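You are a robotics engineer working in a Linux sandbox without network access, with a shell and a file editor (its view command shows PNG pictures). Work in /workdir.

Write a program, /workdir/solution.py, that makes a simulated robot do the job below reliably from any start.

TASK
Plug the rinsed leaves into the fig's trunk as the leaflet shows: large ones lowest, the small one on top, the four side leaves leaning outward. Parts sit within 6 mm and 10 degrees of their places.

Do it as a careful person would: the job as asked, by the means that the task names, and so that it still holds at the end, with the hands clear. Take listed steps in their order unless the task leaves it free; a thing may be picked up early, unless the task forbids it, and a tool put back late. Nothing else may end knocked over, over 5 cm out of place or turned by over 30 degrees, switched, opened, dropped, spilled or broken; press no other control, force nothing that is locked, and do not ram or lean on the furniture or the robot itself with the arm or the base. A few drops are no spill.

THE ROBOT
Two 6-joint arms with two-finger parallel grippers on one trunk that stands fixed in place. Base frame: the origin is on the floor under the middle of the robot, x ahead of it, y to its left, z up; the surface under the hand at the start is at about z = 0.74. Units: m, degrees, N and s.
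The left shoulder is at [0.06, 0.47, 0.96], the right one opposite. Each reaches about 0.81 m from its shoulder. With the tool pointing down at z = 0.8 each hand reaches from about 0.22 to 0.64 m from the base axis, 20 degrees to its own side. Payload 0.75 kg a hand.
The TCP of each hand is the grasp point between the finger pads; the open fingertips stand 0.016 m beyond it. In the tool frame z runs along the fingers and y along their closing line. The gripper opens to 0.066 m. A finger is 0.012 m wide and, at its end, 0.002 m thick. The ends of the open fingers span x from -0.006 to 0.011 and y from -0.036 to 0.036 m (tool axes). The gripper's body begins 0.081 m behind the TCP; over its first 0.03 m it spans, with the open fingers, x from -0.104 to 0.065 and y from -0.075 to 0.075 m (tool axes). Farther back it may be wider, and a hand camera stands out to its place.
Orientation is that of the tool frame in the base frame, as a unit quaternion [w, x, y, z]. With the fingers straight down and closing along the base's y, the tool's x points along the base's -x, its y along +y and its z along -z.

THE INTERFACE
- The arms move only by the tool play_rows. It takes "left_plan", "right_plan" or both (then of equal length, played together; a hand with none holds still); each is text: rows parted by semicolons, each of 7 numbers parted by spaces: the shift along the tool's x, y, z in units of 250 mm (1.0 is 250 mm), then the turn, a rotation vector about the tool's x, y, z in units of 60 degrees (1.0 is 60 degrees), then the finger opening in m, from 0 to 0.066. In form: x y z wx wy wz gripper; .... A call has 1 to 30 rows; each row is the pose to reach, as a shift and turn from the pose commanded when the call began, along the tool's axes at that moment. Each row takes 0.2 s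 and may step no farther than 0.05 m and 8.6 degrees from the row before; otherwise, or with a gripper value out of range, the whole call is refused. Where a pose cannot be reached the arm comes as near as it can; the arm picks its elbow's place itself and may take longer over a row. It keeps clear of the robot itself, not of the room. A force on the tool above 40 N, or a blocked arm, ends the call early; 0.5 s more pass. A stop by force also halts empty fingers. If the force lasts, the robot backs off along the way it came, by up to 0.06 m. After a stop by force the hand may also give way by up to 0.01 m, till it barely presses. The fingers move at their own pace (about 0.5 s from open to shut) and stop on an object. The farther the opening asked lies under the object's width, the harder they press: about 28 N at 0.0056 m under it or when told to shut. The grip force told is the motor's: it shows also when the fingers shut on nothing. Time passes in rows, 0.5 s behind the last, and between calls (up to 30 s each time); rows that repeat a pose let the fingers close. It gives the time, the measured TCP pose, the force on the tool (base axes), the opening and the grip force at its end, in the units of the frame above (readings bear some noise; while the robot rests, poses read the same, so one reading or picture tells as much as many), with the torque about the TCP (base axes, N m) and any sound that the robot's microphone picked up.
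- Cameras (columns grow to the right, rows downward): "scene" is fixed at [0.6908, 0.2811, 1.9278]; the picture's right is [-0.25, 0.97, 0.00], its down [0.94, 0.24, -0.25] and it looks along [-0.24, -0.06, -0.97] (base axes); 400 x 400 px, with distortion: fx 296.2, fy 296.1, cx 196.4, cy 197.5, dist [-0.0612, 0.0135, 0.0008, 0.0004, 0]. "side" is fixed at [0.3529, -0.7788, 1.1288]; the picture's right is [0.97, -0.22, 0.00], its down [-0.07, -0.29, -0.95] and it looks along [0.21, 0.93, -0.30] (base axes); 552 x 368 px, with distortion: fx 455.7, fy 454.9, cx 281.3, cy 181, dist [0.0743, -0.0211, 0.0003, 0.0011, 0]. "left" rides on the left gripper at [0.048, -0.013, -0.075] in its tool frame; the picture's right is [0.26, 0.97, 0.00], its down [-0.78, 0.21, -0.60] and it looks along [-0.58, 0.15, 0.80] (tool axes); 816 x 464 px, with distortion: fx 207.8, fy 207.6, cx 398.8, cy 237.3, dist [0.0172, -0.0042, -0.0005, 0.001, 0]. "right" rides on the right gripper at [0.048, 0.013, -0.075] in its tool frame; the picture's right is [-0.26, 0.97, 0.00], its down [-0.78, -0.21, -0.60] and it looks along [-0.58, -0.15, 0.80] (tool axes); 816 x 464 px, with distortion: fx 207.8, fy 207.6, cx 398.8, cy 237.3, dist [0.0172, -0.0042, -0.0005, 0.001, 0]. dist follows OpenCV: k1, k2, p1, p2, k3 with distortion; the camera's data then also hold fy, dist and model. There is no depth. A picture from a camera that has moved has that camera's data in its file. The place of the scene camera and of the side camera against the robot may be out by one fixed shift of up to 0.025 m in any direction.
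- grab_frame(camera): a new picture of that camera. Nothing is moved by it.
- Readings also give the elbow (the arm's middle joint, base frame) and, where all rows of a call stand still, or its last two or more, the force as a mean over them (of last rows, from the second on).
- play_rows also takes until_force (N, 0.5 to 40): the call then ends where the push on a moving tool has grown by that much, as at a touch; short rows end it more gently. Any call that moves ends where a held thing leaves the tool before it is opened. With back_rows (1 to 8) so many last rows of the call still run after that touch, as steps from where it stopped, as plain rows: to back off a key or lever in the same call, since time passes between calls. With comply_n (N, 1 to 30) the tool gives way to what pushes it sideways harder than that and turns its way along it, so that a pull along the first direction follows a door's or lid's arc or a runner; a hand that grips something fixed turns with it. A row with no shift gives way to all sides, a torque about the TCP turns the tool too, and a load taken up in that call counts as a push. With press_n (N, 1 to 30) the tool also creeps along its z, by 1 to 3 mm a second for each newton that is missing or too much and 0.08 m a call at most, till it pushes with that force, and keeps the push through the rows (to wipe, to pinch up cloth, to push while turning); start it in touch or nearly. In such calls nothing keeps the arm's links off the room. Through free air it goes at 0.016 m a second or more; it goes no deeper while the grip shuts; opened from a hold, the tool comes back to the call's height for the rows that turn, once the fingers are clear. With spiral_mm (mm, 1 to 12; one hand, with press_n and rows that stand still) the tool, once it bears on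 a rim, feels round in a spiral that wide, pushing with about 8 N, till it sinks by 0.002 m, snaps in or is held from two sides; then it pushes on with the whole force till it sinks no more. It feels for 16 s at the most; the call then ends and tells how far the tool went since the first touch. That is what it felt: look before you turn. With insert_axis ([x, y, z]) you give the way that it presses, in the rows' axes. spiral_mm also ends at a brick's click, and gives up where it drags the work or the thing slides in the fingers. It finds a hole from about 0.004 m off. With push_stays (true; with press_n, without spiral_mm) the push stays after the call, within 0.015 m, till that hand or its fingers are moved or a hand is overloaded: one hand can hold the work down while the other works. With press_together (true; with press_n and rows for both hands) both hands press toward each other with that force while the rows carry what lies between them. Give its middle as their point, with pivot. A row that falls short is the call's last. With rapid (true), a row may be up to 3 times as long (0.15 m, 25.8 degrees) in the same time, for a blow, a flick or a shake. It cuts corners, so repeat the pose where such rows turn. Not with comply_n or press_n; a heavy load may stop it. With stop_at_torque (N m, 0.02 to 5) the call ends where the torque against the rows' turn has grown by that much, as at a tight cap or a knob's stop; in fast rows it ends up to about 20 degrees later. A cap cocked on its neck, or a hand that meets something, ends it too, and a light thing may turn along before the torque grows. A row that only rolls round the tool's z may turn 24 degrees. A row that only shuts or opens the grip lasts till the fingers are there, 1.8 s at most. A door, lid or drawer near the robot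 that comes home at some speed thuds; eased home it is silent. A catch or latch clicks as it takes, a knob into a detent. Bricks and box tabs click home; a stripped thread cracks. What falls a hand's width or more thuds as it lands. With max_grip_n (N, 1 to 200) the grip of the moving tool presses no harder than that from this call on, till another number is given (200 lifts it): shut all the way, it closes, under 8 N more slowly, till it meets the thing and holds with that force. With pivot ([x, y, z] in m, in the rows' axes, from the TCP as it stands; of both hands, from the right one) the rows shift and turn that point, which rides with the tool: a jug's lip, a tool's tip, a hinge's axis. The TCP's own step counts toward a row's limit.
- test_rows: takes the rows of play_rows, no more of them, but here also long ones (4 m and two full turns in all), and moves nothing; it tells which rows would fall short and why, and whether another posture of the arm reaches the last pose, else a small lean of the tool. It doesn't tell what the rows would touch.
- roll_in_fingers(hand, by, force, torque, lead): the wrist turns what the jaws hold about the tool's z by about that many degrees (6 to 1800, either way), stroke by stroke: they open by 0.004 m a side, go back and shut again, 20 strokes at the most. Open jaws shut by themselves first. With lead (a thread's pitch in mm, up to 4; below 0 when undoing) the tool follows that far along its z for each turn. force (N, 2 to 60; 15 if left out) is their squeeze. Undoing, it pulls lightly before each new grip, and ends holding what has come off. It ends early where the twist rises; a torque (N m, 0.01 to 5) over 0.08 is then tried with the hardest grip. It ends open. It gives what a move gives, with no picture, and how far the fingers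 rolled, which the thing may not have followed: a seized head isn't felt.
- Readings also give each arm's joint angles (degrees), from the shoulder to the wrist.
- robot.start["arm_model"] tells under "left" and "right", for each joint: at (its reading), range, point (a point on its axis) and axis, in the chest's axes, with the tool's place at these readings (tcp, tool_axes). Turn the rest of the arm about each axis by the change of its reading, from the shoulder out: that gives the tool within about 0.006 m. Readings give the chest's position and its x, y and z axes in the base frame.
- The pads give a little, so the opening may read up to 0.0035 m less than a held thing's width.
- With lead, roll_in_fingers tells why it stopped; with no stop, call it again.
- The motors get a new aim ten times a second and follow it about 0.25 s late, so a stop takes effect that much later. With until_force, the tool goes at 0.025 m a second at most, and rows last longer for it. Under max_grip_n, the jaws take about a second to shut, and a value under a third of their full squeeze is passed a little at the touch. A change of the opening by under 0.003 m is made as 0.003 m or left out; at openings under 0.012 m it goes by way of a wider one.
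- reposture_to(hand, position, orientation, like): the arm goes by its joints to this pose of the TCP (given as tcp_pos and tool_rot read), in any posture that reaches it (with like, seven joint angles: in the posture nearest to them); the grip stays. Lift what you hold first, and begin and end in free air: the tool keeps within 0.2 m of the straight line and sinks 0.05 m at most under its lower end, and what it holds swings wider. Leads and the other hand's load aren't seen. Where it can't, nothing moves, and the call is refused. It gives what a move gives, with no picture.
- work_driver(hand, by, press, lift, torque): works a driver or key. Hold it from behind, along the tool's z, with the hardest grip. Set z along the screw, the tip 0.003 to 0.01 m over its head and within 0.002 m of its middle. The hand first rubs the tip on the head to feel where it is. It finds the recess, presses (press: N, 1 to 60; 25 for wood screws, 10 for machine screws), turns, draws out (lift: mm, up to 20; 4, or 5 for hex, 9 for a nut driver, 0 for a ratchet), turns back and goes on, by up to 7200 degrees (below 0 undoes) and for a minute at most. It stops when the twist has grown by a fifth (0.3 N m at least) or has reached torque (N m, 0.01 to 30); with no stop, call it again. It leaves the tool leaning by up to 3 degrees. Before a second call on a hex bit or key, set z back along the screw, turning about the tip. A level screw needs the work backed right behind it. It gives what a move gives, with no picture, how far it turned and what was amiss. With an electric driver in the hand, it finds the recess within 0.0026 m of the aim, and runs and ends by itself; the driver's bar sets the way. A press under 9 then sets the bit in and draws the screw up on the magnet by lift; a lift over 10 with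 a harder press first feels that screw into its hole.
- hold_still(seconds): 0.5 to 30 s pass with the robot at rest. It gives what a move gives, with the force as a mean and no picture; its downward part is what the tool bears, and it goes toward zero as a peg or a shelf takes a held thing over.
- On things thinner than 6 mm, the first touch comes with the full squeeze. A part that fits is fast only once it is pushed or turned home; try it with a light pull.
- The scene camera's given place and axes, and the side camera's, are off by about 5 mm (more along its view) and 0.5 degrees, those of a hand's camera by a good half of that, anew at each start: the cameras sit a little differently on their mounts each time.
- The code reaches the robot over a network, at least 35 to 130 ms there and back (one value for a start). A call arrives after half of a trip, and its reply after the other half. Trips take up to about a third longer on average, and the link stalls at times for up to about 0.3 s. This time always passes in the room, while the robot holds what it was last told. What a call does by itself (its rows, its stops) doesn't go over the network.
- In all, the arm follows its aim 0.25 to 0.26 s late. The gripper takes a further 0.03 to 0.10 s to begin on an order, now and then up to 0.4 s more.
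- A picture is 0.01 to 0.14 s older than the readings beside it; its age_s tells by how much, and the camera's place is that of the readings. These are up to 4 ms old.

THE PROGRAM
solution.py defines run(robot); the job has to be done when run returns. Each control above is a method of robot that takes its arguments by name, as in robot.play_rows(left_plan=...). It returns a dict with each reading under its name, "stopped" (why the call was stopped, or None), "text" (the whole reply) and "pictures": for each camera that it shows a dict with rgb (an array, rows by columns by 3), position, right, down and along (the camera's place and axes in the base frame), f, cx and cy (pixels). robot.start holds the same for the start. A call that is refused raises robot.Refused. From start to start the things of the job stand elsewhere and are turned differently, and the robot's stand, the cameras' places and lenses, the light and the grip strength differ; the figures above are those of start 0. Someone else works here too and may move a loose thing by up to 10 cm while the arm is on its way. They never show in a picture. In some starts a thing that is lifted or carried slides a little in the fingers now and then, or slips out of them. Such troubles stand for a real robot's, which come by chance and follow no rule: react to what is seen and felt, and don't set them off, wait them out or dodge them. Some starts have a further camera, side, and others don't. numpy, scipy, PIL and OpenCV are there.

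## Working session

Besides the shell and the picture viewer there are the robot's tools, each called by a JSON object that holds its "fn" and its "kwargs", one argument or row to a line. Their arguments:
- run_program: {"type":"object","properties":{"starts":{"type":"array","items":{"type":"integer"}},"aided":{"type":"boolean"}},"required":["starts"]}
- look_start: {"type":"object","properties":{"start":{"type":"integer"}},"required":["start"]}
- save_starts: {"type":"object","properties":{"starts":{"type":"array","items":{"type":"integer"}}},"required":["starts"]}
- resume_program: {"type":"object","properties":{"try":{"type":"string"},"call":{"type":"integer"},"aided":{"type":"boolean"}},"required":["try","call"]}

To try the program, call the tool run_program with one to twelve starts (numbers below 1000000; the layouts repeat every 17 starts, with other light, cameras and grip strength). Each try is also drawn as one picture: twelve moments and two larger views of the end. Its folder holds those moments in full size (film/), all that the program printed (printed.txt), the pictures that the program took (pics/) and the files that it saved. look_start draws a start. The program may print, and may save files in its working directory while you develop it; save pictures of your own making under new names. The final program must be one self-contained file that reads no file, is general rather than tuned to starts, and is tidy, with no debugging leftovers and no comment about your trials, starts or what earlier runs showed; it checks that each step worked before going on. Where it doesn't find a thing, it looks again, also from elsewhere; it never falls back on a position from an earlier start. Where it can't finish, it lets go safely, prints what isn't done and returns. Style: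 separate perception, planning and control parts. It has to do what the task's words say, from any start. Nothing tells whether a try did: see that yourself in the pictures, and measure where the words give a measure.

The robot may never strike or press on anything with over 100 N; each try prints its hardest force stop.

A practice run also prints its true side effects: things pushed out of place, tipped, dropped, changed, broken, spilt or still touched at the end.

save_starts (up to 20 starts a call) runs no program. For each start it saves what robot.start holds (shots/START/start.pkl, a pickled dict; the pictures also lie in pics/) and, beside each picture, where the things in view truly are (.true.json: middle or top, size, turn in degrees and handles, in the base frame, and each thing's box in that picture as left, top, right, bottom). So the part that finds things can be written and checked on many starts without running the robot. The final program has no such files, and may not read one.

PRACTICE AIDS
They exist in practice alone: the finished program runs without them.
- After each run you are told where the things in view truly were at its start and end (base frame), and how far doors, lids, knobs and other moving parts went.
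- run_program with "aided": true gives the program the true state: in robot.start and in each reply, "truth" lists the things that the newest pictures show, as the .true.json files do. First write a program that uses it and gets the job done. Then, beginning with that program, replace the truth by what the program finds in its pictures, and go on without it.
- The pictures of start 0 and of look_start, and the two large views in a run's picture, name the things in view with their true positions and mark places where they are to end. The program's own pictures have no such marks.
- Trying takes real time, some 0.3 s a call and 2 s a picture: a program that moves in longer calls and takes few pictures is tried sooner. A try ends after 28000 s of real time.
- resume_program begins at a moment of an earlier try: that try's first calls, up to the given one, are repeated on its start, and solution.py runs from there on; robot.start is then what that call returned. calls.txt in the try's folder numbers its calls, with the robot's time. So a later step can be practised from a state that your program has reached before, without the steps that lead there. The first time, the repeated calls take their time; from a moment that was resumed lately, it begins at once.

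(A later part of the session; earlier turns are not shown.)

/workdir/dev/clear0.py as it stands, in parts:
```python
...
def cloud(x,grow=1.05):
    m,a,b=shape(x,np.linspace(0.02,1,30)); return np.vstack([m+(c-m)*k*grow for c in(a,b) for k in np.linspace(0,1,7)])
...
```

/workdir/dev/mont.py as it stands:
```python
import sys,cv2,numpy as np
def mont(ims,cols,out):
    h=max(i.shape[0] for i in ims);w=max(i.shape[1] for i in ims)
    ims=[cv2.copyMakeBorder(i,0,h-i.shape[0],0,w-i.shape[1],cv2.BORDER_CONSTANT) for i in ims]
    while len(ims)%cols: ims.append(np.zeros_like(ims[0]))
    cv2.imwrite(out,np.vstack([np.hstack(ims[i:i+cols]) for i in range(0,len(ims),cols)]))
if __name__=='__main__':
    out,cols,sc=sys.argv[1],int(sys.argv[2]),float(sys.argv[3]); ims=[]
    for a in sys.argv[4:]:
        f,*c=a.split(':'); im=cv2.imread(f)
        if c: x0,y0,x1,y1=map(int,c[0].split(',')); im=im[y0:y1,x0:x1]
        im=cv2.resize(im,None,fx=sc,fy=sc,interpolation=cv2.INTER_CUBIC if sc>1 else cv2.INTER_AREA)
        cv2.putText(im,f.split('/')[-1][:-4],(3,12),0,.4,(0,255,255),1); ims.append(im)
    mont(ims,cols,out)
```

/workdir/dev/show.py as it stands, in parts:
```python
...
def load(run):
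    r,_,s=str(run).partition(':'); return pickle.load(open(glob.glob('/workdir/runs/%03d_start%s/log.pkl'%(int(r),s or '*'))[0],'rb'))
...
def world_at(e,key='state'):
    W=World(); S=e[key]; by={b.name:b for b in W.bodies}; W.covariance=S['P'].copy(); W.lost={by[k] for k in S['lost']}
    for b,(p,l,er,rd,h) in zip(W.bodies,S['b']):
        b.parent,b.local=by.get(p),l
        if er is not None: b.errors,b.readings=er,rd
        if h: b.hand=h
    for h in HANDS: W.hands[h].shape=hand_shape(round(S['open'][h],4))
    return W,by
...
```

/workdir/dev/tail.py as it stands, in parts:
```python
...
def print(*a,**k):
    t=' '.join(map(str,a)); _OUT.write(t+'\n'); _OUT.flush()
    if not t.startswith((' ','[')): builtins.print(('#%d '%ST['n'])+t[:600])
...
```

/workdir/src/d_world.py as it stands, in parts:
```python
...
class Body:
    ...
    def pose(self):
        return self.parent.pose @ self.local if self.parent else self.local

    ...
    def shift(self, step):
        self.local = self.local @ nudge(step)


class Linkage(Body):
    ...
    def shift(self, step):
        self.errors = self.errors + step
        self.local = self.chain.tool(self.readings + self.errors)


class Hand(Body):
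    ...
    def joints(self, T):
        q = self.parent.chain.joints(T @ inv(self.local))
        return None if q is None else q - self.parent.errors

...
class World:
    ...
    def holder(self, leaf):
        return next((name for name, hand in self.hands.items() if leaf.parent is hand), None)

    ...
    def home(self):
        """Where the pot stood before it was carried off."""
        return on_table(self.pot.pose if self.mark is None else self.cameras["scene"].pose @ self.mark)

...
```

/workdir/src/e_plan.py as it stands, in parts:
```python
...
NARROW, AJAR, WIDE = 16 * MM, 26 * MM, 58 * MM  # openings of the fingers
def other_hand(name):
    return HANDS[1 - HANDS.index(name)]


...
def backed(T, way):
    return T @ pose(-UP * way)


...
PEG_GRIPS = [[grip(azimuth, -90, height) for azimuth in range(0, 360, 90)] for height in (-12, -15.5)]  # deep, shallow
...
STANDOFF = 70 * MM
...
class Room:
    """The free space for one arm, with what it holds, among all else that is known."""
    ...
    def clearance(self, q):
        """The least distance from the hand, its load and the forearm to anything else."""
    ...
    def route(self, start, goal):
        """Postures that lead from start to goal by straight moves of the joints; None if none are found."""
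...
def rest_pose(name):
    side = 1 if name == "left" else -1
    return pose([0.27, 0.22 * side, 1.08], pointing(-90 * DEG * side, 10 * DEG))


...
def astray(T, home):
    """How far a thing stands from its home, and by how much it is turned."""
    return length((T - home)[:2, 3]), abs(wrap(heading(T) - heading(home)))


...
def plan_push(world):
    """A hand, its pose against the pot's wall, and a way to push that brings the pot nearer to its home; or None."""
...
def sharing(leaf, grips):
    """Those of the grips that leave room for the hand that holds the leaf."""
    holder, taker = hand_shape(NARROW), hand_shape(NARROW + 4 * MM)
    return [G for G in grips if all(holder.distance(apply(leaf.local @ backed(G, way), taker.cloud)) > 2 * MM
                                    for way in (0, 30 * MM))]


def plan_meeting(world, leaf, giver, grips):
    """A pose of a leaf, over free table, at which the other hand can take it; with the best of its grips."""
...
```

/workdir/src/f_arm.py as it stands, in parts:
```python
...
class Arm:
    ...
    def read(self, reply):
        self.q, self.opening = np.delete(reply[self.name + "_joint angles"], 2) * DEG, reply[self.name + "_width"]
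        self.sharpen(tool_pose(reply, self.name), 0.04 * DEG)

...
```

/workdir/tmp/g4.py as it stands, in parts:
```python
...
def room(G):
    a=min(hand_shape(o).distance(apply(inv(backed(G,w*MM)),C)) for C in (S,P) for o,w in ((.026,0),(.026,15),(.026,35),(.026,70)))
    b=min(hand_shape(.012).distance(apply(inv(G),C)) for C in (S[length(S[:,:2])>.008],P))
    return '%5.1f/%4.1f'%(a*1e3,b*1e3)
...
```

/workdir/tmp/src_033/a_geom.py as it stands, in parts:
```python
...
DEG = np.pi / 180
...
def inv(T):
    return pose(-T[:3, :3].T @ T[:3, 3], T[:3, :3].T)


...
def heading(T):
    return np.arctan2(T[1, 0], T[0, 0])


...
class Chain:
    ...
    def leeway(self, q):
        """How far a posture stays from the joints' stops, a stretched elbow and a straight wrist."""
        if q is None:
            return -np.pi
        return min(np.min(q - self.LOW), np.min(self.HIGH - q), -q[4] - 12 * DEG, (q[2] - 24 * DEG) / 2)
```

```bash
cd /workdir; cat src/a_geom.py src/b_models.py
```

```text
"""Plugs five artificial leaves into the sockets of a potted fig trunk.

The cameras track models of the pot, the drying blocks, the leaves and the fingers. If need be, the pot is
carried by its top socket to where the arms reach all its sockets. Each leaf, the large ones first, is drawn
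out of its block, re-gripped with the help of the other hand where the plant leaves no room for the first
grip, and plugged in. A leaf that falls is sought and picked up again. At the end the pot is put back.
"""
import collections
import contextlib
import dataclasses
import functools
import itertools

import cv2
import numpy as np
from scipy.spatial import ConvexHull, KDTree
from scipy.spatial.transform import Rotation

MM = 1e-3
DEG = np.pi / 180
AHEAD, LEFT, UP = np.eye(3)
TABLE = 0.74
PLATE = 0.19, 0.85  # how far ahead or how high the hands have to be to keep off the plate under the robot
MAST = 0.075  # how far the hands keep from the robot's upright axis
HANDS = ("left", "right")
RANDOM = np.random.default_rng(0)


class Trouble(Exception):
    """A step did not work out; the message tells what was seen or felt."""


# ==================================================================== geometry

def unit(v):
    v = np.asarray(v, float)
    return v / np.maximum(np.linalg.norm(v, axis=-1, keepdims=True), 1e-12)


def length(v):
    return np.linalg.norm(v, axis=-1)


def wrap(angle):
    return (angle + np.pi) % (2 * np.pi) - np.pi


def rot(vector):
    return cv2.Rodrigues(np.asarray(vector, float))[0]


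def pose(position=(0, 0, 0), matrix=np.eye(3)):
    """A rigid transform as a 4 x 4 matrix."""
    T = np.eye(4)
    T[:3, :3], T[:3, 3] = matrix, position
    return T


def upright(position, yaw):
    return pose(position, rot(UP * yaw))


def inv(T):
    return pose(-T[:3, :3].T @ T[:3, 3], T[:3, :3].T)


def apply(T, points):
    return np.asarray(points) @ T[:3, :3].T + T[:3, 3]


def nudge(step):
    """The transform of a step of six numbers: a shift and a rotation vector."""
    return pose(step[:3], rot(step[3:]))


def step_of(T):
    return np.r_[T[:3, 3], Rotation.from_matrix(T[:3, :3]).as_rotvec()]


def gap(A, B):
    """The distance and the angle between two poses."""
    cosine = (np.sum(A[:3, :3] * B[:3, :3]) - 1) / 2
    return length(A[:3, 3] - B[:3, 3]), np.arccos(np.clip(cosine, -1, 1))


def between(A, B, share):
    return A @ nudge(step_of(inv(A) @ B) * share)


def adjoint(T):
    """Maps a small step in the frame T to the same step in the outer frame."""
    R = T[:3, :3]
    return np.block([[R, np.cross(T[:3, 3], R.T).T], [np.zeros((3, 3)), R]])


def heading(T):
    return np.arctan2(T[1, 0], T[0, 0])


def bearing(v):
    return np.arctan2(v[1], v[0])


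def pointing(azimuth, pitch, roll=0.0):
    """The axes of a tool that points along the azimuth, pitched down; unrolled, its camera hangs below."""
    return rot(UP * azimuth) @ rot(LEFT * (np.pi / 2 + pitch)) @ rot(UP * roll)


def corners(centre, half):
    return np.array(list(itertools.product((-1, 1), repeat=3))) * half + centre


def ring(radius, height, count=16, centre=(0, 0)):
    a = np.arange(count) * 2 * np.pi / count
    return np.c_[centre[0] + radius * np.cos(a), centre[1] + radius * np.sin(a), np.full(count, height)]


class Chain:
    """The kinematics of one arm: waist, shoulder, elbow, forearm roll, wrist bend, wrist roll."""

    UPPER, FOREARM, HAND = np.array([0.0596, 0, 0.3]), 0.3, 0.1997
    LOW = np.array([-100, -60, 2, -175, -105, -175]) * DEG
    HIGH = np.array([100, 70, 165, 175, 0, 175]) * DEG

    def __init__(self, name):
        self.sign = -1 if name == "left" else 1
        self.shoulder = np.array([0.06, -0.47 * self.sign, 0.96])

    def links(self, q):
        """The tool's pose, with the direction of each joint's axis and a point on it."""
        waist = rot(UP * self.sign * q[0])
        elbow = self.shoulder + waist @ rot(LEFT * q[1]) @ self.UPPER
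        fore = waist @ rot(LEFT * (q[1] + q[2] - np.pi / 2)) @ rot(AHEAD * self.sign * q[3])
        wrist = elbow + fore[:, 0] * self.FOREARM
        hand = fore @ rot(LEFT * q[4]) @ rot(AHEAD * self.sign * q[5])
        axes = [UP * self.sign, waist[:, 1], waist[:, 1], fore[:, 0] * self.sign, fore[:, 1], hand[:, 0] * self.sign]
        points = [self.shoulder, self.shoulder, elbow, wrist, wrist, wrist]
        return pose(wrist + hand[:, 0] * self.HAND, hand[:, ::-1] * [-1, 1, 1]), np.array(axes), np.array(points)

    def tool(self, q):
        return self.links(q)[0]

    def jacobian(self, q):
        """The step of the tool, in its own axes, for a turn of each joint."""
        T, axes, points = self.links(q)
        return np.vstack([(np.cross(axes, T[:3, 3] - points) @ T[:3, :3]).T, (axes @ T[:3, :3]).T])

    def joints(self, T):
        """The posture, wrist bent back, that puts the tool at T; None if it is too far away."""
        wrist = T[:3, 3] - T[:3, 2] * self.HAND - self.shoulder
        upper, kink = length(self.UPPER), np.arctan2(self.UPPER[0], self.UPPER[2])
        cosine = (wrist @ wrist - upper ** 2 - self.FOREARM ** 2) / (2 * upper * self.FOREARM)
        if abs(cosine) >= 1:
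            return None
        bend = np.arccos(cosine)
        lift = np.arctan2(np.hypot(*wrist[:2]), wrist[2]) - np.arctan2(self.FOREARM * np.sin(bend),
                                                                      upper + self.FOREARM * cosine)
        fore = rot(UP * bearing(wrist)) @ rot(LEFT * (lift + bend - np.pi / 2))
        M = fore.T @ (T[:3, 2::-1] * [1, 1, -1])
        return np.array([self.sign * bearing(wrist), lift - kink, bend + kink,
                         self.sign * np.arctan2(-M[1, 0], M[2, 0]), -np.arccos(np.clip(M[0, 0], -1, 1)),
                         self.sign * np.arctan2(-M[0, 1], -M[0, 2])])

    def leeway(self, q):
        """How far a posture stays from the joints' stops, a stretched elbow and a straight wrist."""
        if q is None:
            return -np.pi
        return min(np.min(q - self.LOW), np.min(self.HIGH - q), -q[4] - 12 * DEG, (q[2] - 24 * DEG) / 2)


# ==================================================================== models of the things

UNSEEN, SHOOT, BLADE, BLACK, CLAY, WOOD, BARK = range(7)  # the looks of a part; UNSEEN ones are not tracked


@dataclasses.dataclass
class Shape:
    """A union of convex parts."""

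    planes: np.ndarray  # the faces of all parts, part by part
    counts: np.ndarray  # the number of faces of each part
    tones: np.ndarray  # the look of each part
    edges: np.ndarray  # samples along the edges: the point, the stretch it stands for, the normals of both faces
    owners: np.ndarray  # the part of each sample
    cloud: np.ndarray  # points spread over the surface

    @staticmethod
    def convex(points, tone, grain):
        hull = ConvexHull(points)
        edges = []
        for face, neighbours in enumerate(hull.neighbors):
            for corner, other in enumerate(neighbours):
                normals = hull.equations[[face, other], :3]
                if face < other and normals[0] @ normals[1] < 0.9999:
                    a, b = points[np.delete(hull.simplices[face], corner)]
                    count = int(length(b - a) / (grain / 2)) + 1
                    edges += [[a + (b - a) * (k + 0.5) / count, (b - a) / count, *normals] for k in range(count)]
        edges = np.array(edges)
        shares = RANDOM.dirichlet(np.ones(3), int(8 * hull.area / grain ** 2) + 8)
        cloud = np.vstack([edges[:, 0], *(shares @ points[simplex] for simplex in hull.simplices)])
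        cloud = cloud[np.unique(np.round(cloud / grain), axis=0, return_index=True)[1]]
        bounds = np.r_[np.c_[np.eye(3), -points.max(0)], np.c_[-np.eye(3), points.min(0)]]
        planes = np.unique(np.r_[hull.equations, bounds].round(6) + 0.0, axis=0)
        return Shape(planes, np.array([len(planes)]), np.array([tone]), edges, np.zeros(len(edges), int), cloud)

    @staticmethod
    def union(shapes):
        firsts = np.cumsum([0] + [len(s.counts) for s in shapes])
        shapes = [dataclasses.replace(s, owners=s.owners + first) for s, first in zip(shapes, firsts)]
        return Shape(*(np.concatenate([getattr(s, f.name) for s in shapes]) for f in dataclasses.fields(Shape)))

    def moved(self, T):
        edges = (self.edges.reshape(-1, 3) @ T[:3, :3].T).reshape(-1, 4, 3)
        edges[:, 0] += T[:3, 3]
        return dataclasses.replace(self, planes=self.planes @ inv(T), edges=edges, cloud=apply(T, self.cloud))

    def firsts(self):
        return np.cumsum(self.counts) - self.counts

    def bounds(self):
        return self.cloud.min(0), self.cloud.max(0)

    def distance(self, points, most=40 * MM):
        """How near the nearest of the points comes; rather too little than too much."""
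        points = points[np.all((points > self.bounds[0] - most) & (points < self.bounds[1] + most), 1)]
        heights = points @ self.planes[:, :3].T + self.planes[:, 3]
        return np.maximum.reduceat(heights, self.firsts, 1).min(initial=most)

    def hits(self, eye, points):
        """For the ray from the eye through each point and for each part: how far out it enters, or infinity."""
        slopes = unit(points - eye) @ self.planes[:, :3].T + 1e-12
        spans = -(self.planes[:, :3] @ eye + self.planes[:, 3]) / slopes
        enter = np.maximum.reduceat(np.where(slopes < 0, spans, -np.inf), self.firsts, 1)
        leave = np.minimum.reduceat(np.where(slopes > 0, spans, np.inf), self.firsts, 1)
        return np.where((enter < leave) & (enter > 0), enter, np.inf)


def box(centre, half, tone=UNSEEN, grain=8):
    """A cuboid, from millimetres."""
    return Shape.convex(corners(centre, half) * MM, tone, grain * MM)


def solid(points, tone=UNSEEN, grain=3):
    """The hull of several sets of points, from millimetres."""
    return Shape.convex(np.vstack(points) * MM, tone, grain * MM)


PEG, STEM = 18 * MM, 27 * MM  # their lengths below and above a leaf's origin; a leaf leans along its x
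BLADES = {"large": (1.5, 135, 37, 54, 40.5),  # start of the midrib, its length, first slant, bend; half width
          "medium": (1.0, 103.5, 25, 45, 32),
          "small": (0.3, 76, 8, 30, 24)}


def midrib_of(size, along):
    """Points at these shares of the way along a blade's midrib, in millimetres, and the blade's normals there."""
    start, span, slant, bend, _ = BLADES[size]
    angle = (slant + bend * np.r_[0, along]) * DEG
    normal = np.c_[-np.cos(angle), 0 * angle, np.sin(angle)]
    return [start, 0, STEM / MM] + (normal[1:] - normal[0]) * span / (bend * DEG), normal[1:]


@functools.cache
def leaf_shape(size):
    along = np.array([0, 0.04, 0.1, 0.2, 0.3, 0.4, 0.5, 0.6, 0.7, 0.8, 0.88, 0.95, 1])
    width = np.array([0.05, 0.25, 0.43, 0.64, 0.705, 0.77, 0.93, 1, 0.955, 0.82, 0.635, 0.39, 0.04]) * BLADES[size][-1]
    midrib, normal = midrib_of(size, along)
    parts = [box([0, 0, -9], [2.75, 2.75, 9], SHOOT, 3), solid([ring(4.22, 0), ring(4.17, 15), ring(3.05, 27)], SHOOT)]
    for side in (LEFT, -LEFT):
        margin = midrib + width[:, None] * (side + 0.2 * normal)
        for k in range(len(along) - 1):
            quad = np.r_[midrib[k:k + 2], margin[k:k + 2]]
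            parts.append(solid([quad + 0.4 * normal[k], quad - 0.4 * normal[k]], BLADE, 6))
    return Shape.union(parts)


LYING = {"large": [(0.57, 0, -0.82), (-0.53, 0.57, 0.63)],  # up, in a fallen leaf's frame: on its back, and arched
         "medium": [(0.78, 0, -0.63), (-0.69, 0.57, 0.45)],
         "small": [(0.97, 0, -0.24), (-0.84, 0.5, 0.21)]}


def lying_poses(size, count, tilt=0.0):
    """Random poses in which a leaf comes to rest about the origin of a table; tilted, it leans on something."""
    ups, poses = unit(sorted({(x, side * y, z) for x, y, z in LYING[size] for side in (1, -1)})), []
    for up in unit(ups[np.arange(count) % len(ups)] + RANDOM.normal(size=(count, 3)) * tilt):
        ahead = unit(np.cross(LEFT, up))
        axes = rot(UP * RANDOM.uniform(-np.pi, np.pi)) @ [ahead, np.cross(up, ahead), up]
        points = leaf_shape(size).cloud @ axes.T
        poses.append(pose(-np.r_[points[:, :2].mean(0), points[:, 2].min()], axes))
    return poses


SEATS = {"large": [upright([0, side * 28 * MM, 118 * MM], side * 90 * DEG) for side in (1, -1)],
         "medium": [upright([side * 28 * MM, 0, 146 * MM], (1 - side) * 90 * DEG) for side in (1, -1)],
         "small": [upright([0, 0, 178 * MM], turn * DEG) for turn in (0, 180)]}
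POT_RADIUS = 52 * MM


@functools.cache
def pot_shape():
    parts = [solid([ring(44, 0, 36), ring(POT_RADIUS / MM, 80, 36)], CLAY, 8),
             solid([ring(7.9, 78), ring(6, 155)], BARK)]
    for seat in SEATS["large"] + SEATS["medium"] + SEATS["small"][:1]:
        parts.append(box([0, 0, -11.5], [5.95, 5.95, 11.5], SHOOT, 3).moved(seat))
    for seat in SEATS["large"] + SEATS["medium"]:
        branch = solid([corners([0, 0, -25], [4, 4, 2]), corners([-6, 0, -30], 4), corners([-22, 0, -37], 4)])
        parts.append(branch.moved(seat))
    return Shape.union(parts)


BLOCK_TOP = 22 * MM
BLOCKS = {"long block": (125, {"large": -105, "small": 0, "medium": 105}),  # half length; the leaves' holes
          "short block": (72.5, {"large": 52.5, "medium": -52.5})}


def block_shape(half_length):
    return box([0, 0, 11], [28, half_length, 11], WOOD)


PAD = np.array([3.7, 0, 8]) * MM  # the point of the tool's frame at which the pads take a stem
FINGERTIP = np.array([4.3, 0, 16]) * MM


@functools.cache
def hand_parts():
    """The finger on the side of +y, with its pad at y = 0, the other finger, and the gripper's body."""
    stations = np.array([(16, 9.2, -0.6, 0, 1.8), (-30, 18.2, -17.9, 4.7, 22.4), (-37, 19.6, -20.4, 5.4, 24.9),
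                         (-44, 27, -23, 6.1, 25.7), (-52, 28, -25.7, 6.9, 26.7), (-57, 24, -24, 7.3, 27.3),
                         (-70, 20, -22, 7, 28)])
    sections = np.array([[(x, y, s[0]) for x in s[1:3] for y in s[3:]] for s in stations])
    fingers = [Shape.union([solid(sections[k:k + 2] * [1, side, 1], BLACK if k < 4 else UNSEEN, 4 if k < 1 else 7)
                            for k in range(len(sections) - 1)]) for side in (1, -1)]
    housing = [(x, y, z) for x, z in ((-38, -103), (-38, -131), (-97, -95), (-107, -116), (-68, -135))
               for y in (-24, 24)]
    body = [box([0, 0, -84], [20, 75, 14], grain=12), box([46, 0, -84], [20, 27, 15], grain=12),
            box([-5, 0, -110], [34, 21, 24], grain=12), solid([housing], grain=12),
            solid([ring(34, -130, 8), ring(34, -225, 8)], grain=14)]
    return *fingers, Shape.union(body)


@functools.lru_cache(32)
def hand_shape(opening):
    one, other, body = hand_parts()
    return Shape.union([one.moved(pose(LEFT * opening / 2)), other.moved(pose(-LEFT * opening / 2)), body])
```

```bash
cd /workdir; cat src/d_world.py
```

```text
# ==================================================================== perception: where everything is

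def spread(shift, turn):
    """Six standard deviations, from millimetres and degrees."""
    return np.r_[np.broadcast_to(shift, 3) * MM, np.broadcast_to(turn, 3) * DEG]


def on_table(T):
    return upright([*T[:2, 3], TABLE], heading(T))


def slipped(T, swing, roll=0, slide=0):
    """The pose T of a held leaf after it has swung about the pads, and rolled and slid along its stem (degrees, mm)."""
    return pose(PAD, rot(LEFT * swing * DEG)) @ pose(-PAD) @ T @ upright(-UP * slide * MM, roll * DEG)


class Body:
    """A thing or a frame, with its estimated pose on its parent; without a parent it is in the base frame."""

    def __init__(self, name, shape=None):
        self.name, self.shape = name, shape
        self.parent, self.local, self.slot = None, np.eye(4), None

    @property
    def pose(self):
        return self.parent.pose @ self.local if self.parent else self.local

    def lineage(self):
        return [self] + (self.parent.lineage() if self.parent else [])

    def basis(self):
        return np.eye(6)

    def shift(self, step):
        self.local = self.local @ nudge(step)


class Linkage(Body):
    """The end of an arm; what is unknown about it are the errors of its joints' readings."""

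    def __init__(self, name):
        super().__init__(name + " arm")
        self.chain, self.readings, self.errors = Chain(name), None, np.zeros(6)

    def basis(self):
        return self.chain.jacobian(self.readings + self.errors)

    def shift(self, step):
        self.errors = self.errors + step
        self.local = self.chain.tool(self.readings + self.errors)


class Hand(Body):
    """A gripper on its linkage. Postures are in terms of the joints' readings, poses are true ones."""

    def joints(self, T):
        q = self.parent.chain.joints(T @ inv(self.local))
        return None if q is None else q - self.parent.errors

    def links(self, q):
        """The hand's pose, the elbow and the wrist in a posture."""
        T, _, points = self.parent.chain.links(q + self.parent.errors)
        return T @ self.local, points[2], points[3]

    def ease(self, poses):
        """1 if the arm passes through these poses with ease; under 0 if it cannot."""
        ease, last = 1, None
        for q in map(self.joints, poses):
            ease = min(ease, self.parent.chain.leeway(q) / (8 * DEG))
            if ease <= 0 or last is not None and np.abs(q - last).max() > 60 * DEG:
                return -1
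            last = q
        return ease


class World:
    """The poses of all things, hands and cameras, kept in one Kalman filter and corrected by pictures."""

    FLOOR = np.diag(spread(0.12, 0.1) ** 2)
    JOINT_ERROR = np.array([0.6, 0.8, 0.8, 1.5, 1.5, 2.5]) * DEG

    def __init__(self):
        self.bodies, self.covariance = [], np.zeros((0, 0))
        self.cameras = {name: self.add(Body(name + " camera")) for name in ("scene", *HANDS)}
        self.hands = {name: self.add(Hand(name + " hand")) for name in HANDS}
        for name, hand in self.hands.items():
            linkage = self.add(Linkage(name))
            self.loosen(linkage, self.JOINT_ERROR)
            self.place(hand, linkage, np.eye(4), spread(2, 1.5))
        self.pot = self.add(Body("pot", pot_shape()))
        self.blocks, self.leaves = [], []
        for name, (half_length, holes) in BLOCKS.items():
            self.blocks.append(self.add(Body(name, block_shape(half_length))))
            for size, hole in holes.items():
                leaf = self.add(Body(f"{size} leaf of the {name}", leaf_shape(size)))
                leaf.size, leaf.parent = size, self.blocks[-1]
                leaf.local = pose([0, hole * MM, BLOCK_TOP], rot(LEFT * 2 * DEG))
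                self.leaves.append(leaf)
        self.leaves.sort(key=lambda leaf: list(SEATS).index(leaf.size))
        self.lost = {self.pot, *self.blocks}
        self.limit = np.inf  # how far ahead the hands may go; the leaflet stands beyond
        self.mark = None  # the pot's first pose, in the frame of the scene camera

    def add(self, body):
        body.slot = slice(len(self.covariance), len(self.covariance) + 6)
        self.bodies.append(body)
        self.covariance = np.pad(self.covariance, (0, 6))
        return body

    def loosen(self, body, deviations, frame=np.eye(4)):
        """Makes a body's estimate less certain; the deviations apply in a frame that is given in the body's own."""
        self.covariance[body.slot, body.slot] += adjoint(frame) @ np.diag(deviations ** 2) @ adjoint(frame).T

    def place(self, body, parent, local, deviations, frame=np.eye(4)):
        """Gives a body a fresh estimate on a parent."""
        body.parent, body.local = parent, local
        self.covariance[body.slot] = self.covariance[:, body.slot] = 0
        self.loosen(body, deviations, frame)

    def note_arm(self, name, readings, opening):
        """Follows an arm's readings; its errors drift as its posture changes."""
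        hand = self.hands[name]
        linkage = hand.parent
        if linkage.readings is not None:
            way = np.sqrt(min(length(readings - linkage.readings) / (90 * DEG), 1))
            self.loosen(linkage, self.JOINT_ERROR * 0.5 * way)
            self.loosen(hand, spread(2, 0.8) * way)
        linkage.readings, hand.shape = readings, hand_shape(round(opening, 4))
        linkage.shift(0)

    def riders(self, body):
        return [leaf for leaf in self.leaves if leaf.parent is body]

    def holder(self, leaf):
        return next((name for name, hand in self.hands.items() if leaf.parent is hand), None)

    def held(self):
        return next(filter(self.holder, self.leaves), None)

    def mark_home(self):
        self.mark = inv(self.cameras["scene"].pose) @ self.pot.pose if self.mark is None else self.mark

    def home(self):
        """Where the pot stood before it was carried off."""
        return on_table(self.pot.pose if self.mark is None else self.cameras["scene"].pose @ self.mark)

    def seat_of(self, leaf):
        return min(SEATS[leaf.size], key=lambda seat: gap(seat, inv(self.pot.pose) @ leaf.pose)[1])

    def is_seated(self, leaf):
        shift, turn = gap(self.seat_of(leaf), leaf.local)
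        return leaf.parent is self.pot and shift < 3.5 * MM and turn < 8 * DEG

    def lose(self, leaf):
        self.place(leaf, None, leaf.pose, spread(50, 30))
        self.lost.add(leaf)

    def things(self, without=()):
        return [b for b in self.bodies if b.shape and b not in without and not self.lost.intersection(b.lineage())]

    def scenery(self, frame, bodies):
        return Shape.union([body.shape.moved(inv(frame) @ body.pose) for body in bodies])

    def ensemble(self, name, body):
        """A body with the leaves that a camera takes as part of it. From near, the pot's leaves wobble too much."""
        return [body] + (self.riders(body) if body in self.blocks or name == "scene" else [])

    def relation(self, body, frame):
        """How the body's pose in a frame depends on the filter's state, and its covariance."""
        slopes = np.zeros((6, len(self.covariance)))
        for sign, links in ((1, body.lineage()), (-1, frame.lineage())):
            for link in links:
                slopes[:, link.slot] += sign * adjoint(inv(body.pose) @ link.pose) @ link.basis()
        return slopes, slopes @ self.covariance @ slopes.T + self.FLOOR

    def match(self, name, picture, body):
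        """The step that lays a body's outline on the picture, its covariance, support and length; None if hidden."""
        camera, parts = self.cameras[name], self.ensemble(name, body)
        shape, screens = self.scenery(body.pose, parts), self.scenery(camera.pose, self.things(parts))
        T, prior = inv(camera.pose) @ body.pose, self.relation(body, camera)[1]
        if (outline := Outline(picture, T, shape, screens, most=150)).count < 15:
            return None
        step = outline.search(T, prior)
        if (outline := Outline(picture, T @ nudge(step), shape, screens)).count < 15:
            return None
        return *outline.refine(T, prior, step), outline.count

    def doubts(self, body, afar):
        """What may have befallen a body unseen: its new pose and deviations, and the gain in fit needed as proof."""
        T, own = body.local, np.eye(4)
        if self.holder(body):
            yield T, [], 0.03
            for swing in (0, 28, -28):
                slid = slipped(T, swing)
                play = [(spread([4, 0.4, 4], [1.5, 12, 1.5]), inv(slid) @ pose(PAD)), (spread(0, [0, 0, 4]), own)]
                yield slid, play, 0.15 if swing else 0.1
        elif body.parent is self.pot:
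            yield T, [(spread([0.5, 0.5, 5], 4), own)], 0.12
        elif body.parent:
            yield T, [], 0.12
        elif body in self.leaves:
            yield T, [(spread(4, 10), own)], 0.12
        else:
            for shift, turn, lead in [(6, 4, 0.06), (25, 8, 0.06)] if afar else [(6, 4, 0.12)]:
                yield T, [(spread([shift, shift, 0.3], [0.3, 0.3, turn]), own)], lead

    def fit(self, name, picture, body, least=0.4, afar=False):
        """Corrects the estimates by the body's outline. Returns whether it was there; None if it is hidden.

        A camera that comes from afar also reckons with the body having been moved in the meantime.
        """
        if not (match := self.match(name, picture, body)):
            return None
        expected, leeway = body.pose, 18 * MM + np.sqrt(np.trace(self.covariance[body.slot, body.slot][:2, :2]))
        before = best = self.covariance, body.local
        for local, play, lead in list(self.doubts(body, afar)):
            if (bar := max(match[2] + lead, 0.6)) < 0.95:
                self.covariance, body.local = before[0].copy(), local
                for deviations, frame in play:
                    self.loosen(body, deviations, frame)
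                if name in HANDS:
                    self.loosen(self.hands[name], spread(2, 1))
                if (wider := self.match(name, picture, body)) and wider[2] > bar:
                    match, best = wider, (self.covariance, body.local)
        self.covariance, body.local = best
        step, posterior, support, _ = match
        slopes, prior = self.relation(body, self.cameras[name])
        if support < least or step @ np.linalg.solve(prior, step) > 40:
            self.covariance, body.local = before
            return False
        gain = self.covariance @ slopes.T @ np.linalg.inv(prior)
        self.covariance = self.covariance - gain @ (prior - posterior) @ gain.T
        self.covariance = (self.covariance + self.covariance.T) / 2
        for other in self.bodies:
            other.shift(gain[other.slot] @ step)
        return bool(not afar or body.parent or gap(expected, body.pose)[0] < leeway)

    def seek_in_hand(self, name, picture, leaf):
        """Searches for a held leaf that has slid far in the fingers. Returns whether it was found."""
        def suppose(T):
            self.place(leaf, leaf.parent, T, spread([4, 1, 4], [4, 12, 4]), inv(T) @ pose(PAD))
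            self.loosen(leaf, spread(0, [0, 0, 12]))
            *_, support, count = self.match(name, picture, leaf) or (0, 0)
            return support * count / (count + 20)

        before = self.covariance.copy(), leaf.local
        ways = itertools.product(range(-84, 85, 28), range(-50, 51, 25), (-10, 0, 10, 20))
        guesses = [slipped(leaf.local, *way) for way in ways]
        suppose(max(guesses, key=suppose))
        if not (found := self.fit(name, picture, leaf, 0.75)):
            self.covariance, leaf.local = before
        return bool(found)

    def stand(self, body, T, shift, turn):
        """Gives a body a fresh estimate at rest on the table; the deviations are in millimetres and degrees."""
        if body in self.leaves:
            middle = pose(apply(T, body.shape.cloud.mean(0)))
            self.place(body, None, T, spread([shift, shift, 7], turn), inv(T) @ middle)
        else:
            self.place(body, None, on_table(T), spread([shift, shift, 0.5], [0.3, 0.3, turn]))

    def greenery(self, name, picture):
        """The points over the table at which a picture shows green that no known thing explains, and their clusters."""
        view = self.cameras[name].pose
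        points = np.mgrid[0.1:self.limit - 0.02:5 * MM, -0.55:0.55:5 * MM, 0:1][..., 0].T + UP * (TABLE + 15 * MM)
        seen = apply(inv(view), points)
        pixels = picture.pixels(seen)
        green = np.all((pixels > 0) & (pixels < picture.size), -1) & (seen[..., 2] > 50 * MM)
        green &= picture.greenness(picture.colours(pixels)) > 0.015
        green[green] = np.isinf(self.scenery(view, self.things()).hits(np.zeros(3), seen[green]).min(1))
        density = cv2.GaussianBlur(green.astype(float), (0, 0), 3)
        peaks = (density == cv2.dilate(density, np.ones((15, 15)))) & (density > 0.15)
        return points[green], list(points[peaks][np.argsort(-density[peaks])])

    def guesses(self, name, picture, body, centre, reach):
        """The few poses on the table about a centre that best lay a body's outline on a picture."""
        view, shape = inv(self.cameras[name].pose), self.scenery(body.pose, self.ensemble(name, body))
        centre, leaf = np.r_[centre[:2], TABLE], body in self.leaves
        pitch = max(2 * length(apply(view, centre)) / picture.focal[0], 4 * MM * leaf)
        grid = np.mgrid[-reach[0]:reach[0]:pitch, -reach[1]:reach[1]:pitch, 0:1].reshape(3, -1).T
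        turned = [upright([0, 0, 0], yaw * DEG) for yaw in range(0, 360, 10)]
        rests = lying_poses(body.size, 600, 12 * DEG) if leaf else turned
        scored, kept = [], []
        for T in (pose(centre) @ rest for rest in rests):
            if (outline := Outline(picture, view @ T, shape, most=60)).count >= 15:
                seen = apply(view @ T, outline.points) + (grid @ view[:3, :3].T)[:, None]
                scores = outline.scores(seen, outline.project(view @ T)[1], 2.5) - 0.1 * length(grid)
                scored += [(scores[k], pose(grid[k]) @ T) for k in np.argsort(-scores)[:12]]
        for _, T in sorted(scored, key=lambda entry: -entry[0]):
            if len(kept) < (14 if leaf else 8) and not any(np.less(gap(T, t), (25 * MM, 25 * DEG)).all() for t in kept):
                kept.append(T)
        return kept

    def seek(self, name, picture, body, centres, reach, hints=()):
        """Searches the table about these centres for a body that is turned any way. Returns whether it was found."""
        def merit(T):
            self.stand(body, T, 12, 10)
            step, _, support, _ = self.match(name, picture, body) or (np.zeros(6), None, 0, 0)
            shape = body.shape.moved(T @ nudge(step))
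            near = green[length(green - shape.cloud.mean(0)) < 75 * MM]
            return support + 0.5 * np.isfinite(shape.hits(eye, near).min(1)).sum() / (len(near) + 10), T @ nudge(step)

        self.lost.add(body)
        last, eye, fallen = body.pose, self.cameras[name].pose[:3, 3], body in self.leaves
        green = self.greenery(name, picture)[0] if fallen else np.zeros((0, 3))
        guesses = [T for centre in centres for T in self.guesses(name, picture, body, centre, reach)]
        if checked := [merit(T) for T in [*hints, *guesses]]:
            self.stand(body, max(checked, key=lambda entry: entry[0])[1], 25, 10)
            if self.fit(name, picture, body, 0.68 if fallen else 0.52):
                self.lost.discard(body)
                return True
        self.place(body, None, last, spread(50, 30))
        return False
```

View /workdir/runs/039_start112/film.png

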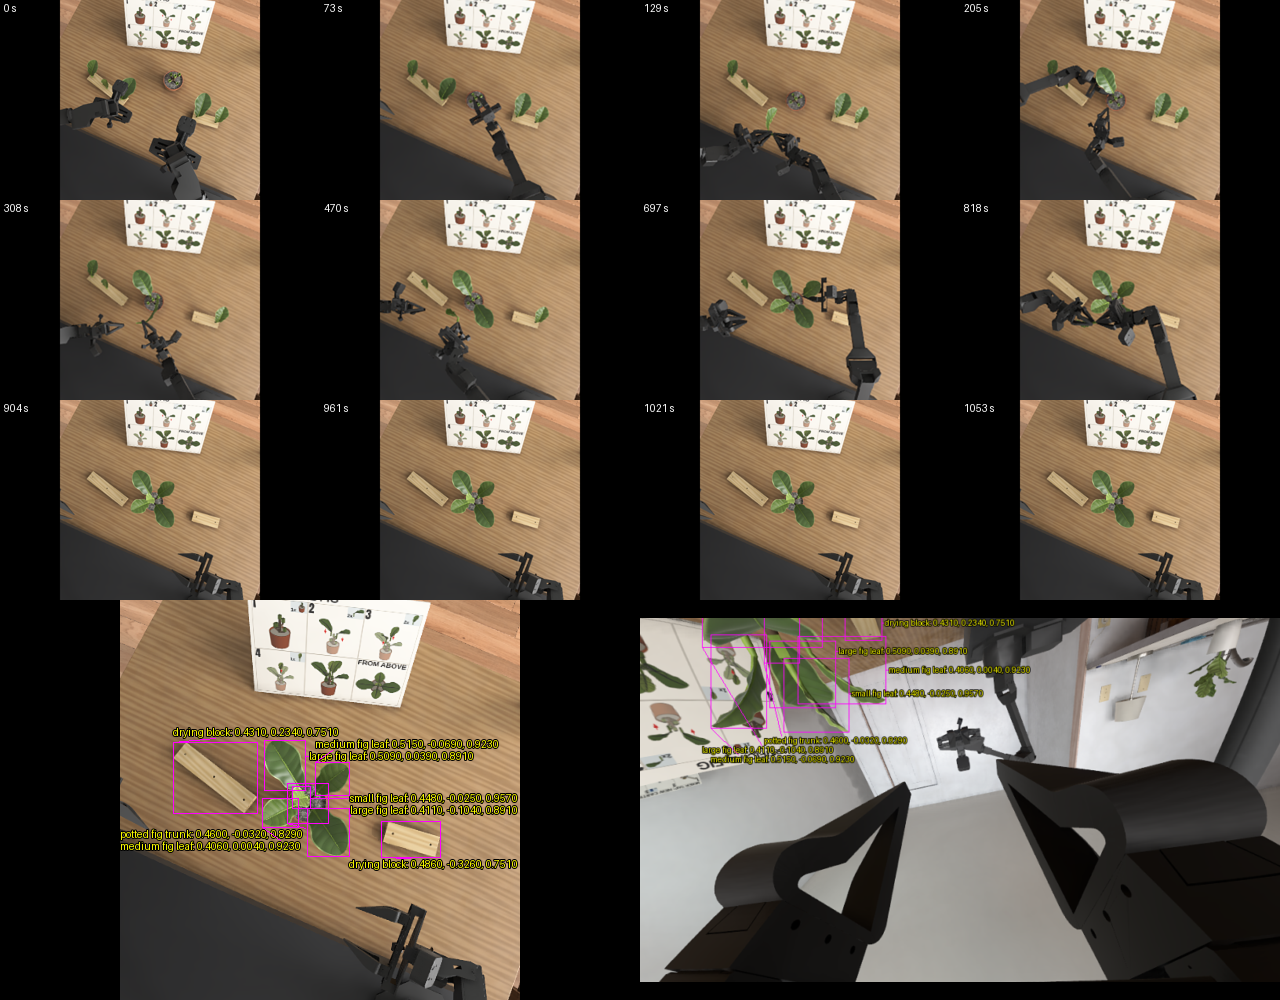

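```bash
cd /workdir; cat > tmp/s13.py <<'EOF'
exec(open('/workdir/dev/show.py').read().split("if __name__")[0])
L={e['n']:e for e in load('39:112')['log']}
W0,_=world_at(L[5],'after'); 
for n in range(5,12):
    if 'after' in L[n]:
        W0,_=world_at(L[n],'after'); print(n,L[n]['name'],np.round(W0.pot.pose[:3,3],3),[b.name for b in W0.lost])
W0,_=world_at(L[6],'after')
e=L[281]; W,by=world_at(e,'after'); W.mark=inv(W0.cameras['scene'].pose)@W0.pot.pose; W.limit=W0.pot.pose[0,3]+.13
print('home',W.home()[:3,3],heading(W.home())/DEG,'pot',W.pot.pose[:3,3],heading(W.pot.pose)/DEG)
t=time.time(); name,T,way=plan_push(W); print(name,T.round(3),way,time.time()-t)
q=W.hands[name].parent.readings; room=Room(W,name,WIDE); g=W.hands[name].joints(backed(T,STANDOFF))
print('start',np.round(q/DEG),room.clearance(q),'goal',np.round(g/DEG),room.clearance(g),room.chain.leeway(g)/DEG)
for k in range(3):
    t=time.time(); p=room.route(q,g); print(p and np.round(np.array(p)/DEG),time.time()-t)
for s in np.linspace(0,1,21): print('%.2f %.1f'%(s,room.clearance(q+(g-q)*s)*1e3),end=' | ')
EOF
python tmp/s13.py; cat dev/off.py; grep -n "Trying" runs/039_start112/trace.txt | head -5; grep -n -B25 -A5 "no free way" runs/039_start112/trace.txt | head -60
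```

```text
5 scene [ 0.6  -0.07  0.74] ['short block']
6 right [ 0.6  -0.08  0.74] []
7 right [ 0.6  -0.08  0.74] []
8 right [ 0.6  -0.08  0.74] []
9 right [ 0.6  -0.08  0.74] []
10 right [ 0.6  -0.08  0.74] []
11 right [ 0.47 -0.04  0.74] []
home [ 0.6  -0.08  0.74] 146.47978915467115 pot [ 0.46 -0.03  0.74] 145.7496095412101
right [[ 0.67 -0.34  0.67  0.41]
 [-0.24 -0.94 -0.24 -0.01]
 [ 0.71  0.   -0.71  0.78]
 [ 0.    0.    0.    1.  ]] [ 0.13 -0.05  0.  ] 0.1406421661376953
start [ 14. -19. 139. -93. -73.  62.] 0.04 goal [ 71.  52.  61. 133. -73. 109.] 0.021884748784397307 18.070781533157295
None 6.117156982421875
None 5.196836948394775
None 5.678781270980835
0.00 40.0 | 0.05 40.0 | 0.10 40.0 | 0.15 40.0 | 0.20 40.0 | 0.25 40.0 | 0.30 40.0 | 0.35 40.0 | 0.40 40.0 | 0.45 40.0 | 0.50 40.0 | 0.55 40.0 | 0.60 40.0 | 0.65 40.0 | 0.70 26.1 | 0.75 4.7 | 0.80 -13.5 | 0.85 -6.0 | 0.90 -9.7 | 0.95 -8.1 | 1.00 21.9 | import sys,pickle,json,time,glob,types
import os
sys.path.insert(0,'/workdir/dev')
for f in sorted(glob.glob('/workdir/src/[a-z]_*.py')): exec(compile(open(f).read(),f,'exec'))
np.set_printoptions(precision=2,suppress=True,linewidth=200)
from mont import mont
def draw(pic,sets,crop=None,s=2,gamma=1):
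    im=cv2.resize((255*(pic.image[...,::-1]/255)**gamma).astype('uint8'),None,fx=s,fy=s,interpolation=cv2.INTER_CUBIC)
    for U,col in sets:
        for u in U:
            if abs(u).max()<3000: cv2.circle(im,tuple((((u+.5)*s-.5)*16).astype(int)),12,col,-1,cv2.LINE_AA,4)
    if crop is not None: x0,y0,x1,y1=[max(0,int(v)) for v in crop]; im=im[int(y0*s):int(y1*s),int(x0*s):int(x1*s)]
    return im
def start(n): return pickle.load(open(f'/workdir/shots/{n}/start.pkl','rb'))
def truth(n): 
    d={}
    for f in glob.glob(f'/workdir/shots/{n}/pics/*.true.json'):
        for t in json.load(open(f))['things']: d[(t['name'],tuple(t['centre']))]=t
    return list(d.values())
def world_of(n):
    import os
    st=start(n); W=World(); f=f'/workdir/tmp/w{n}.pkl'
    for h in HANDS: W.note_arm(h,np.delete(st[h+'_joint angles'],2)*DEG,st[h+'_width'])
    if not os.path.exists(f):
        pic=Picture(st['pictures']['scene']); W.place(W.cameras['scene'],None,pic.pose,spread(15,.6))
        for b in [W.pot]+W.blocks: W.seek('scene',pic,b,[.5,0],[.25,.48])
        d=[t for t in truth(n) if t['name'].startswith('pot')][0]['centre']-W.pot.pose[:3,3]; d[2]=0
        pickle.dump([upright([*(b.pose[:3,3]+d)[:2],TABLE],heading(b.pose)) for b in [W.pot]+W.blocks],open(f,'wb'))
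    for b,T in zip([W.pot]+W.blocks,pickle.load(open(f,'rb'))): W.place(b,None,T,spread(1,1))
    W.lost=set()
    for h in HANDS:
        W.note_arm(h,W.hands[h].joints(rest_pose(h)),.05); W.place(W.cameras[h],W.hands[h],pose([.048,.013 if h=='right' else -.013,-.075]),spread(1,1))
    for l in W.leaves: l.hand='left' if l.pose[1,3]>W.pot.pose[1,3] else 'right'
    return W
def ap(G): z=G[:3,2]; return (round(bearing(z)/DEG),round(-np.arcsin(z[2])/DEG))
U6=np.repeat([1e3,1/DEG],3); np.set_printoptions(precision=2,suppress=True,linewidth=200)
587:Trying again: there is no free way for the right arm.
941:Trying again: there is no free way for the right arm.
960:Trying again: there is no free way for the right arm.
979:Trying again: there is no free way for the right arm.
998:Trying again: there is no free way for the right arm.
562-   #165 s sees short block: True n117 s0.85 m0 [ 0.  -0.1 -0.3 -0.  -0.   0. ]
563-[c375 t547 r983 cpu106] plant medium leaf of the short block
564-[c375 t547 r983 cpu106] draw medium leaf of the short block
565- [c375 t547 r983 cpu106] take right medium leaf of the short block short block
566- [c375 t547 r983 cpu106] travel right
567-   #166 r sees short block: True n251 s0.98 m1 [ 0.1 -3.3 -1.6 -0.1  1.1 -0.5]
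568-    glide r [ 0.2  0.7 -1.6  0.3] F [-3. -1.  4.]
569-   #167 r sees short block: True n271 s0.95 m0 [-0.2  0.2 -0.2  0.   0.2  0.2]
570-    glide r [-0.5  0.2 -2.4  0.2] F [-4. -0.  3.]
571-    settle [-0.5  0.2 -2.4  0.2] x1 [ 0.7  0.4 -0.   0.7]
572-   #168 r sees short block: True n265 s0.95 m0 [-0.2  0.1 -0.2 -0.   0.1  0. ]
573-    glide r [ 0.   0.5 -1.8  0.2] F [-4. -2.  3.]
574-   #169 r sees short block: True n254 s0.92 m0 [-0.1  0.5  0.  -0.   0.  -0.1]
575-    settle [ 0.5  0.2 -2.7  0.2] x1 [0.5 0.  0.2 0.5]
576-   #170 r sees short block: True n242 s0.94 m0 [-0.1 -0.1 -0.  -0.   0.  -0.1]
577-    settle [ 1.1 -0.2 -0.9  0.6] x2 [0.6 0.2 0.2 0.2]
578-   #171 r sees short block: True n247 s0.95 m0 [-0.1  0.1  0.  -0.   0.1 -0. ]
579-    settle [ 1.  -0.1 -0.8  0.2] x2 [ 0.2 -0.3 -0.5  0.2]
580-    grip r 0 -> 0.0069
581-    glide r [ 0.1 -0.3  0.8  0.2] F [ 3.  0. -6.]
582-   #172 r sees medium leaf: True n92 s0.95 m1 [-0.2 -0.3  1.1 -0.2  0.2 -1.2]
583-   #172 r sees short block: True n82 s1.00 m1 [ 0.  -0.5 -0.2 -0.1 -0.3 -0.2]
584-[c394 t575 r1014 cpu108] hand_over medium leaf of the short block
585- [c394 t575 r1014 cpu109] travel right
586- [c394 t575 r1014 cpu109] rest left
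587:Trying again: there is no free way for the right arm.
588-[c395 t582 r1033 cpu116] recover 
589- [c395 t582 r1033 cpu116] withdraw left
590- [c395 t582 r1033 cpu116] rest left
591- [c396 t589 r1039 cpu116] withdraw right
592- [c396 t589 r1039 cpu116] rest right
--
916-    glide l [ 0.7 -0.6  3.5  0.5] F [ 7. -5.  2.]
917-    glide l [ 0.1 -0.2  1.8  0. ] F [-10.   8.  -2.]
918-   #266 l sees pot: True n335 s0.89 m0 [ 0.2  0.   0.1  0.  -0.1  0.1]
919-   #266 l sees small leaf : True n52 s0.90 m0 [-0.  -0.1 -0.   0.   0.1 -0.1]
920-   #267 r sees pot: True n233 s0.95 m0 [-0.2 -0.1 -0.1 -0.1  0.1 -0.1]
921-   #267 r sees small leaf : True n77 s0.88 m0 [-0.1 -0.2  0.1  0.2 -0.1  0.1]
922-    TIP [ -0.4   0.4 -15.9]
923-[c591 t861 r1517 cpu166] release small leaf of the long block
924- [c591 t861 r1517 cpu166] let_go left
925-    grip l 0.016 -> 0.0158
926-    glide l [ 0.9 -0.6 -5.4  0.4] F [10. -9. -1.]
927-    glide l [ 0.5 -0.5 -1.6  0.3] F [ 2. -0. -3.]
928-   #268 l sees pot: True n239 s0.91 m0 [ 0.3 -0.5 -0.3 -0.  -0.2 -0. ]
929-   #268 l sees small leaf : True n93 s0.87 m2 [ 0.5  0.3  0.4 -0.2  2.4 -1.8]
930-   #269 r sees pot: True n236 s0.92 m0 [ 0.6  0.  -0.1  0.  -0.   0.1]
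931-   #269 r sees small leaf : True n91 s0.89 m0 [-0.1 -0.1 -0.2  0.2 -0.  -0.3]
932-[c596 t868 r1532 cpu167] survey 
933-   #270 s sees pot: True n258 s0.81 m0 [-0.2 -0.1 -0.  -0.  -0.1 -0.1]
934-   #270 s sees long block: True n86 s0.93 m1 [-0.2 -0.   0.2  0.   0.  -0. ]
935-   #270 s sees short block: True n40 s0.98 WIDE(0.74) m3 [ -0.3 -10.5  -0.    0.   -0.    0.2]
936-[c597 t868 r1534 cpu168] put_pot_back 
937-[c597 t868 r1534 cpu168] push_pot right
938- [c597 t868 r1534 cpu168] rest left
939- [c598 t873 r1541 cpu168] travel right
940- [c598 t873 r1547 cpu173] rest left
941:Trying again: there is no free way for the right arm.
942-[c598 t873 r1552 cpu178] recover 
943- [c598 t873 r1552 cpu178] withdraw left
```

```bash
cd /workdir; cat > dev/rb.py <<'EOF'
"""route benchmark: builds a list of problems from logged runs"""
exec(open('/workdir/dev/show.py').read().split("if __name__")[0])
def prep(L,e):
    W,by=world_at(e,'after'); W0,_=world_at([x for x in L if x['n']>=6 and 'after' in x][0],'after')
    W.mark=inv(W0.cameras['scene'].pose)@W0.pot.pose; W.limit=max(b.pose[0,3] for b in [W0.pot]+W0.blocks)+.13
    return W
def torest(W,h):
    o=W.hands[h]; o.parent.readings=o.joints(rest_pose(h)); o.parent.shift(0)
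def build():
    P=[]
    for d in sorted(glob.glob('/workdir/runs/03[4589]_start*')):
        L=pickle.load(open(d+'/log.pkl','rb'))['log']; tag=d[-12:]
        A=[e for e in L if 'after' in e]; done=False; last=None
        for e in A:
            W=None
            par=[b[0] for b in e['after']['b']]
            if par.count('pot')==5 and e['name']=='scene' and not done:
                done=True; W=prep(L,e)
                if astray(W.pot.pose,W.home())[0]>.04 and (o:=plan_push(W)):
                    name,T,way=o; torest(W,other_hand(name)); r=Room(W,name,WIDE); g=W.hands[name].joints(backed(T,STANDOFF))
                    P.append((tag,e['n'],'push',r,W.hands[name].parent.readings,g))
            held=[k for k,p in enumerate(par) if p in('left hand','right hand') and k>7]
            if held and held!=last and e['name']!='scene':
                W=prep(L,e); leaf=W.held()
                if leaf:
                    name=W.holder(leaf); torest(W,other_hand(name)); gs=sharing(leaf,PEG_GRIPS[0])
                    if gs:
                        m,opt=plan_meeting(W,leaf,name,gs)
                        if m>0: P.append((tag,e['n'],'meet',Room(W,name),W.hands[name].parent.readings,W.hands[name].joints(opt[0]@inv(leaf.local))))
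            if held: last=held
        print(tag,len(P),flush=True)
    return P
if __name__=='__main__':
    P=build()
    def pack(r): return dict(name=r.hand.name[:-5],local=r.hand.local,errors=r.hand.parent.errors,limit=r.limit,shapes=[dataclasses.asdict(s) for s in r.shapes],hull=r.hull,cloud=r.cloud.astype('f4'))
    pickle.dump([(a,b,c,pack(r),q,g) for a,b,c,r,q,g in P],open('/workdir/tmp/routes.pkl','wb'))
EOF
time python dev/rb.py | tail -3
```

```text
039_start119 240
039_start120 246
039_start121 252
real	2m40.756s
user	3m11.674s
sys	0m3.585s
```

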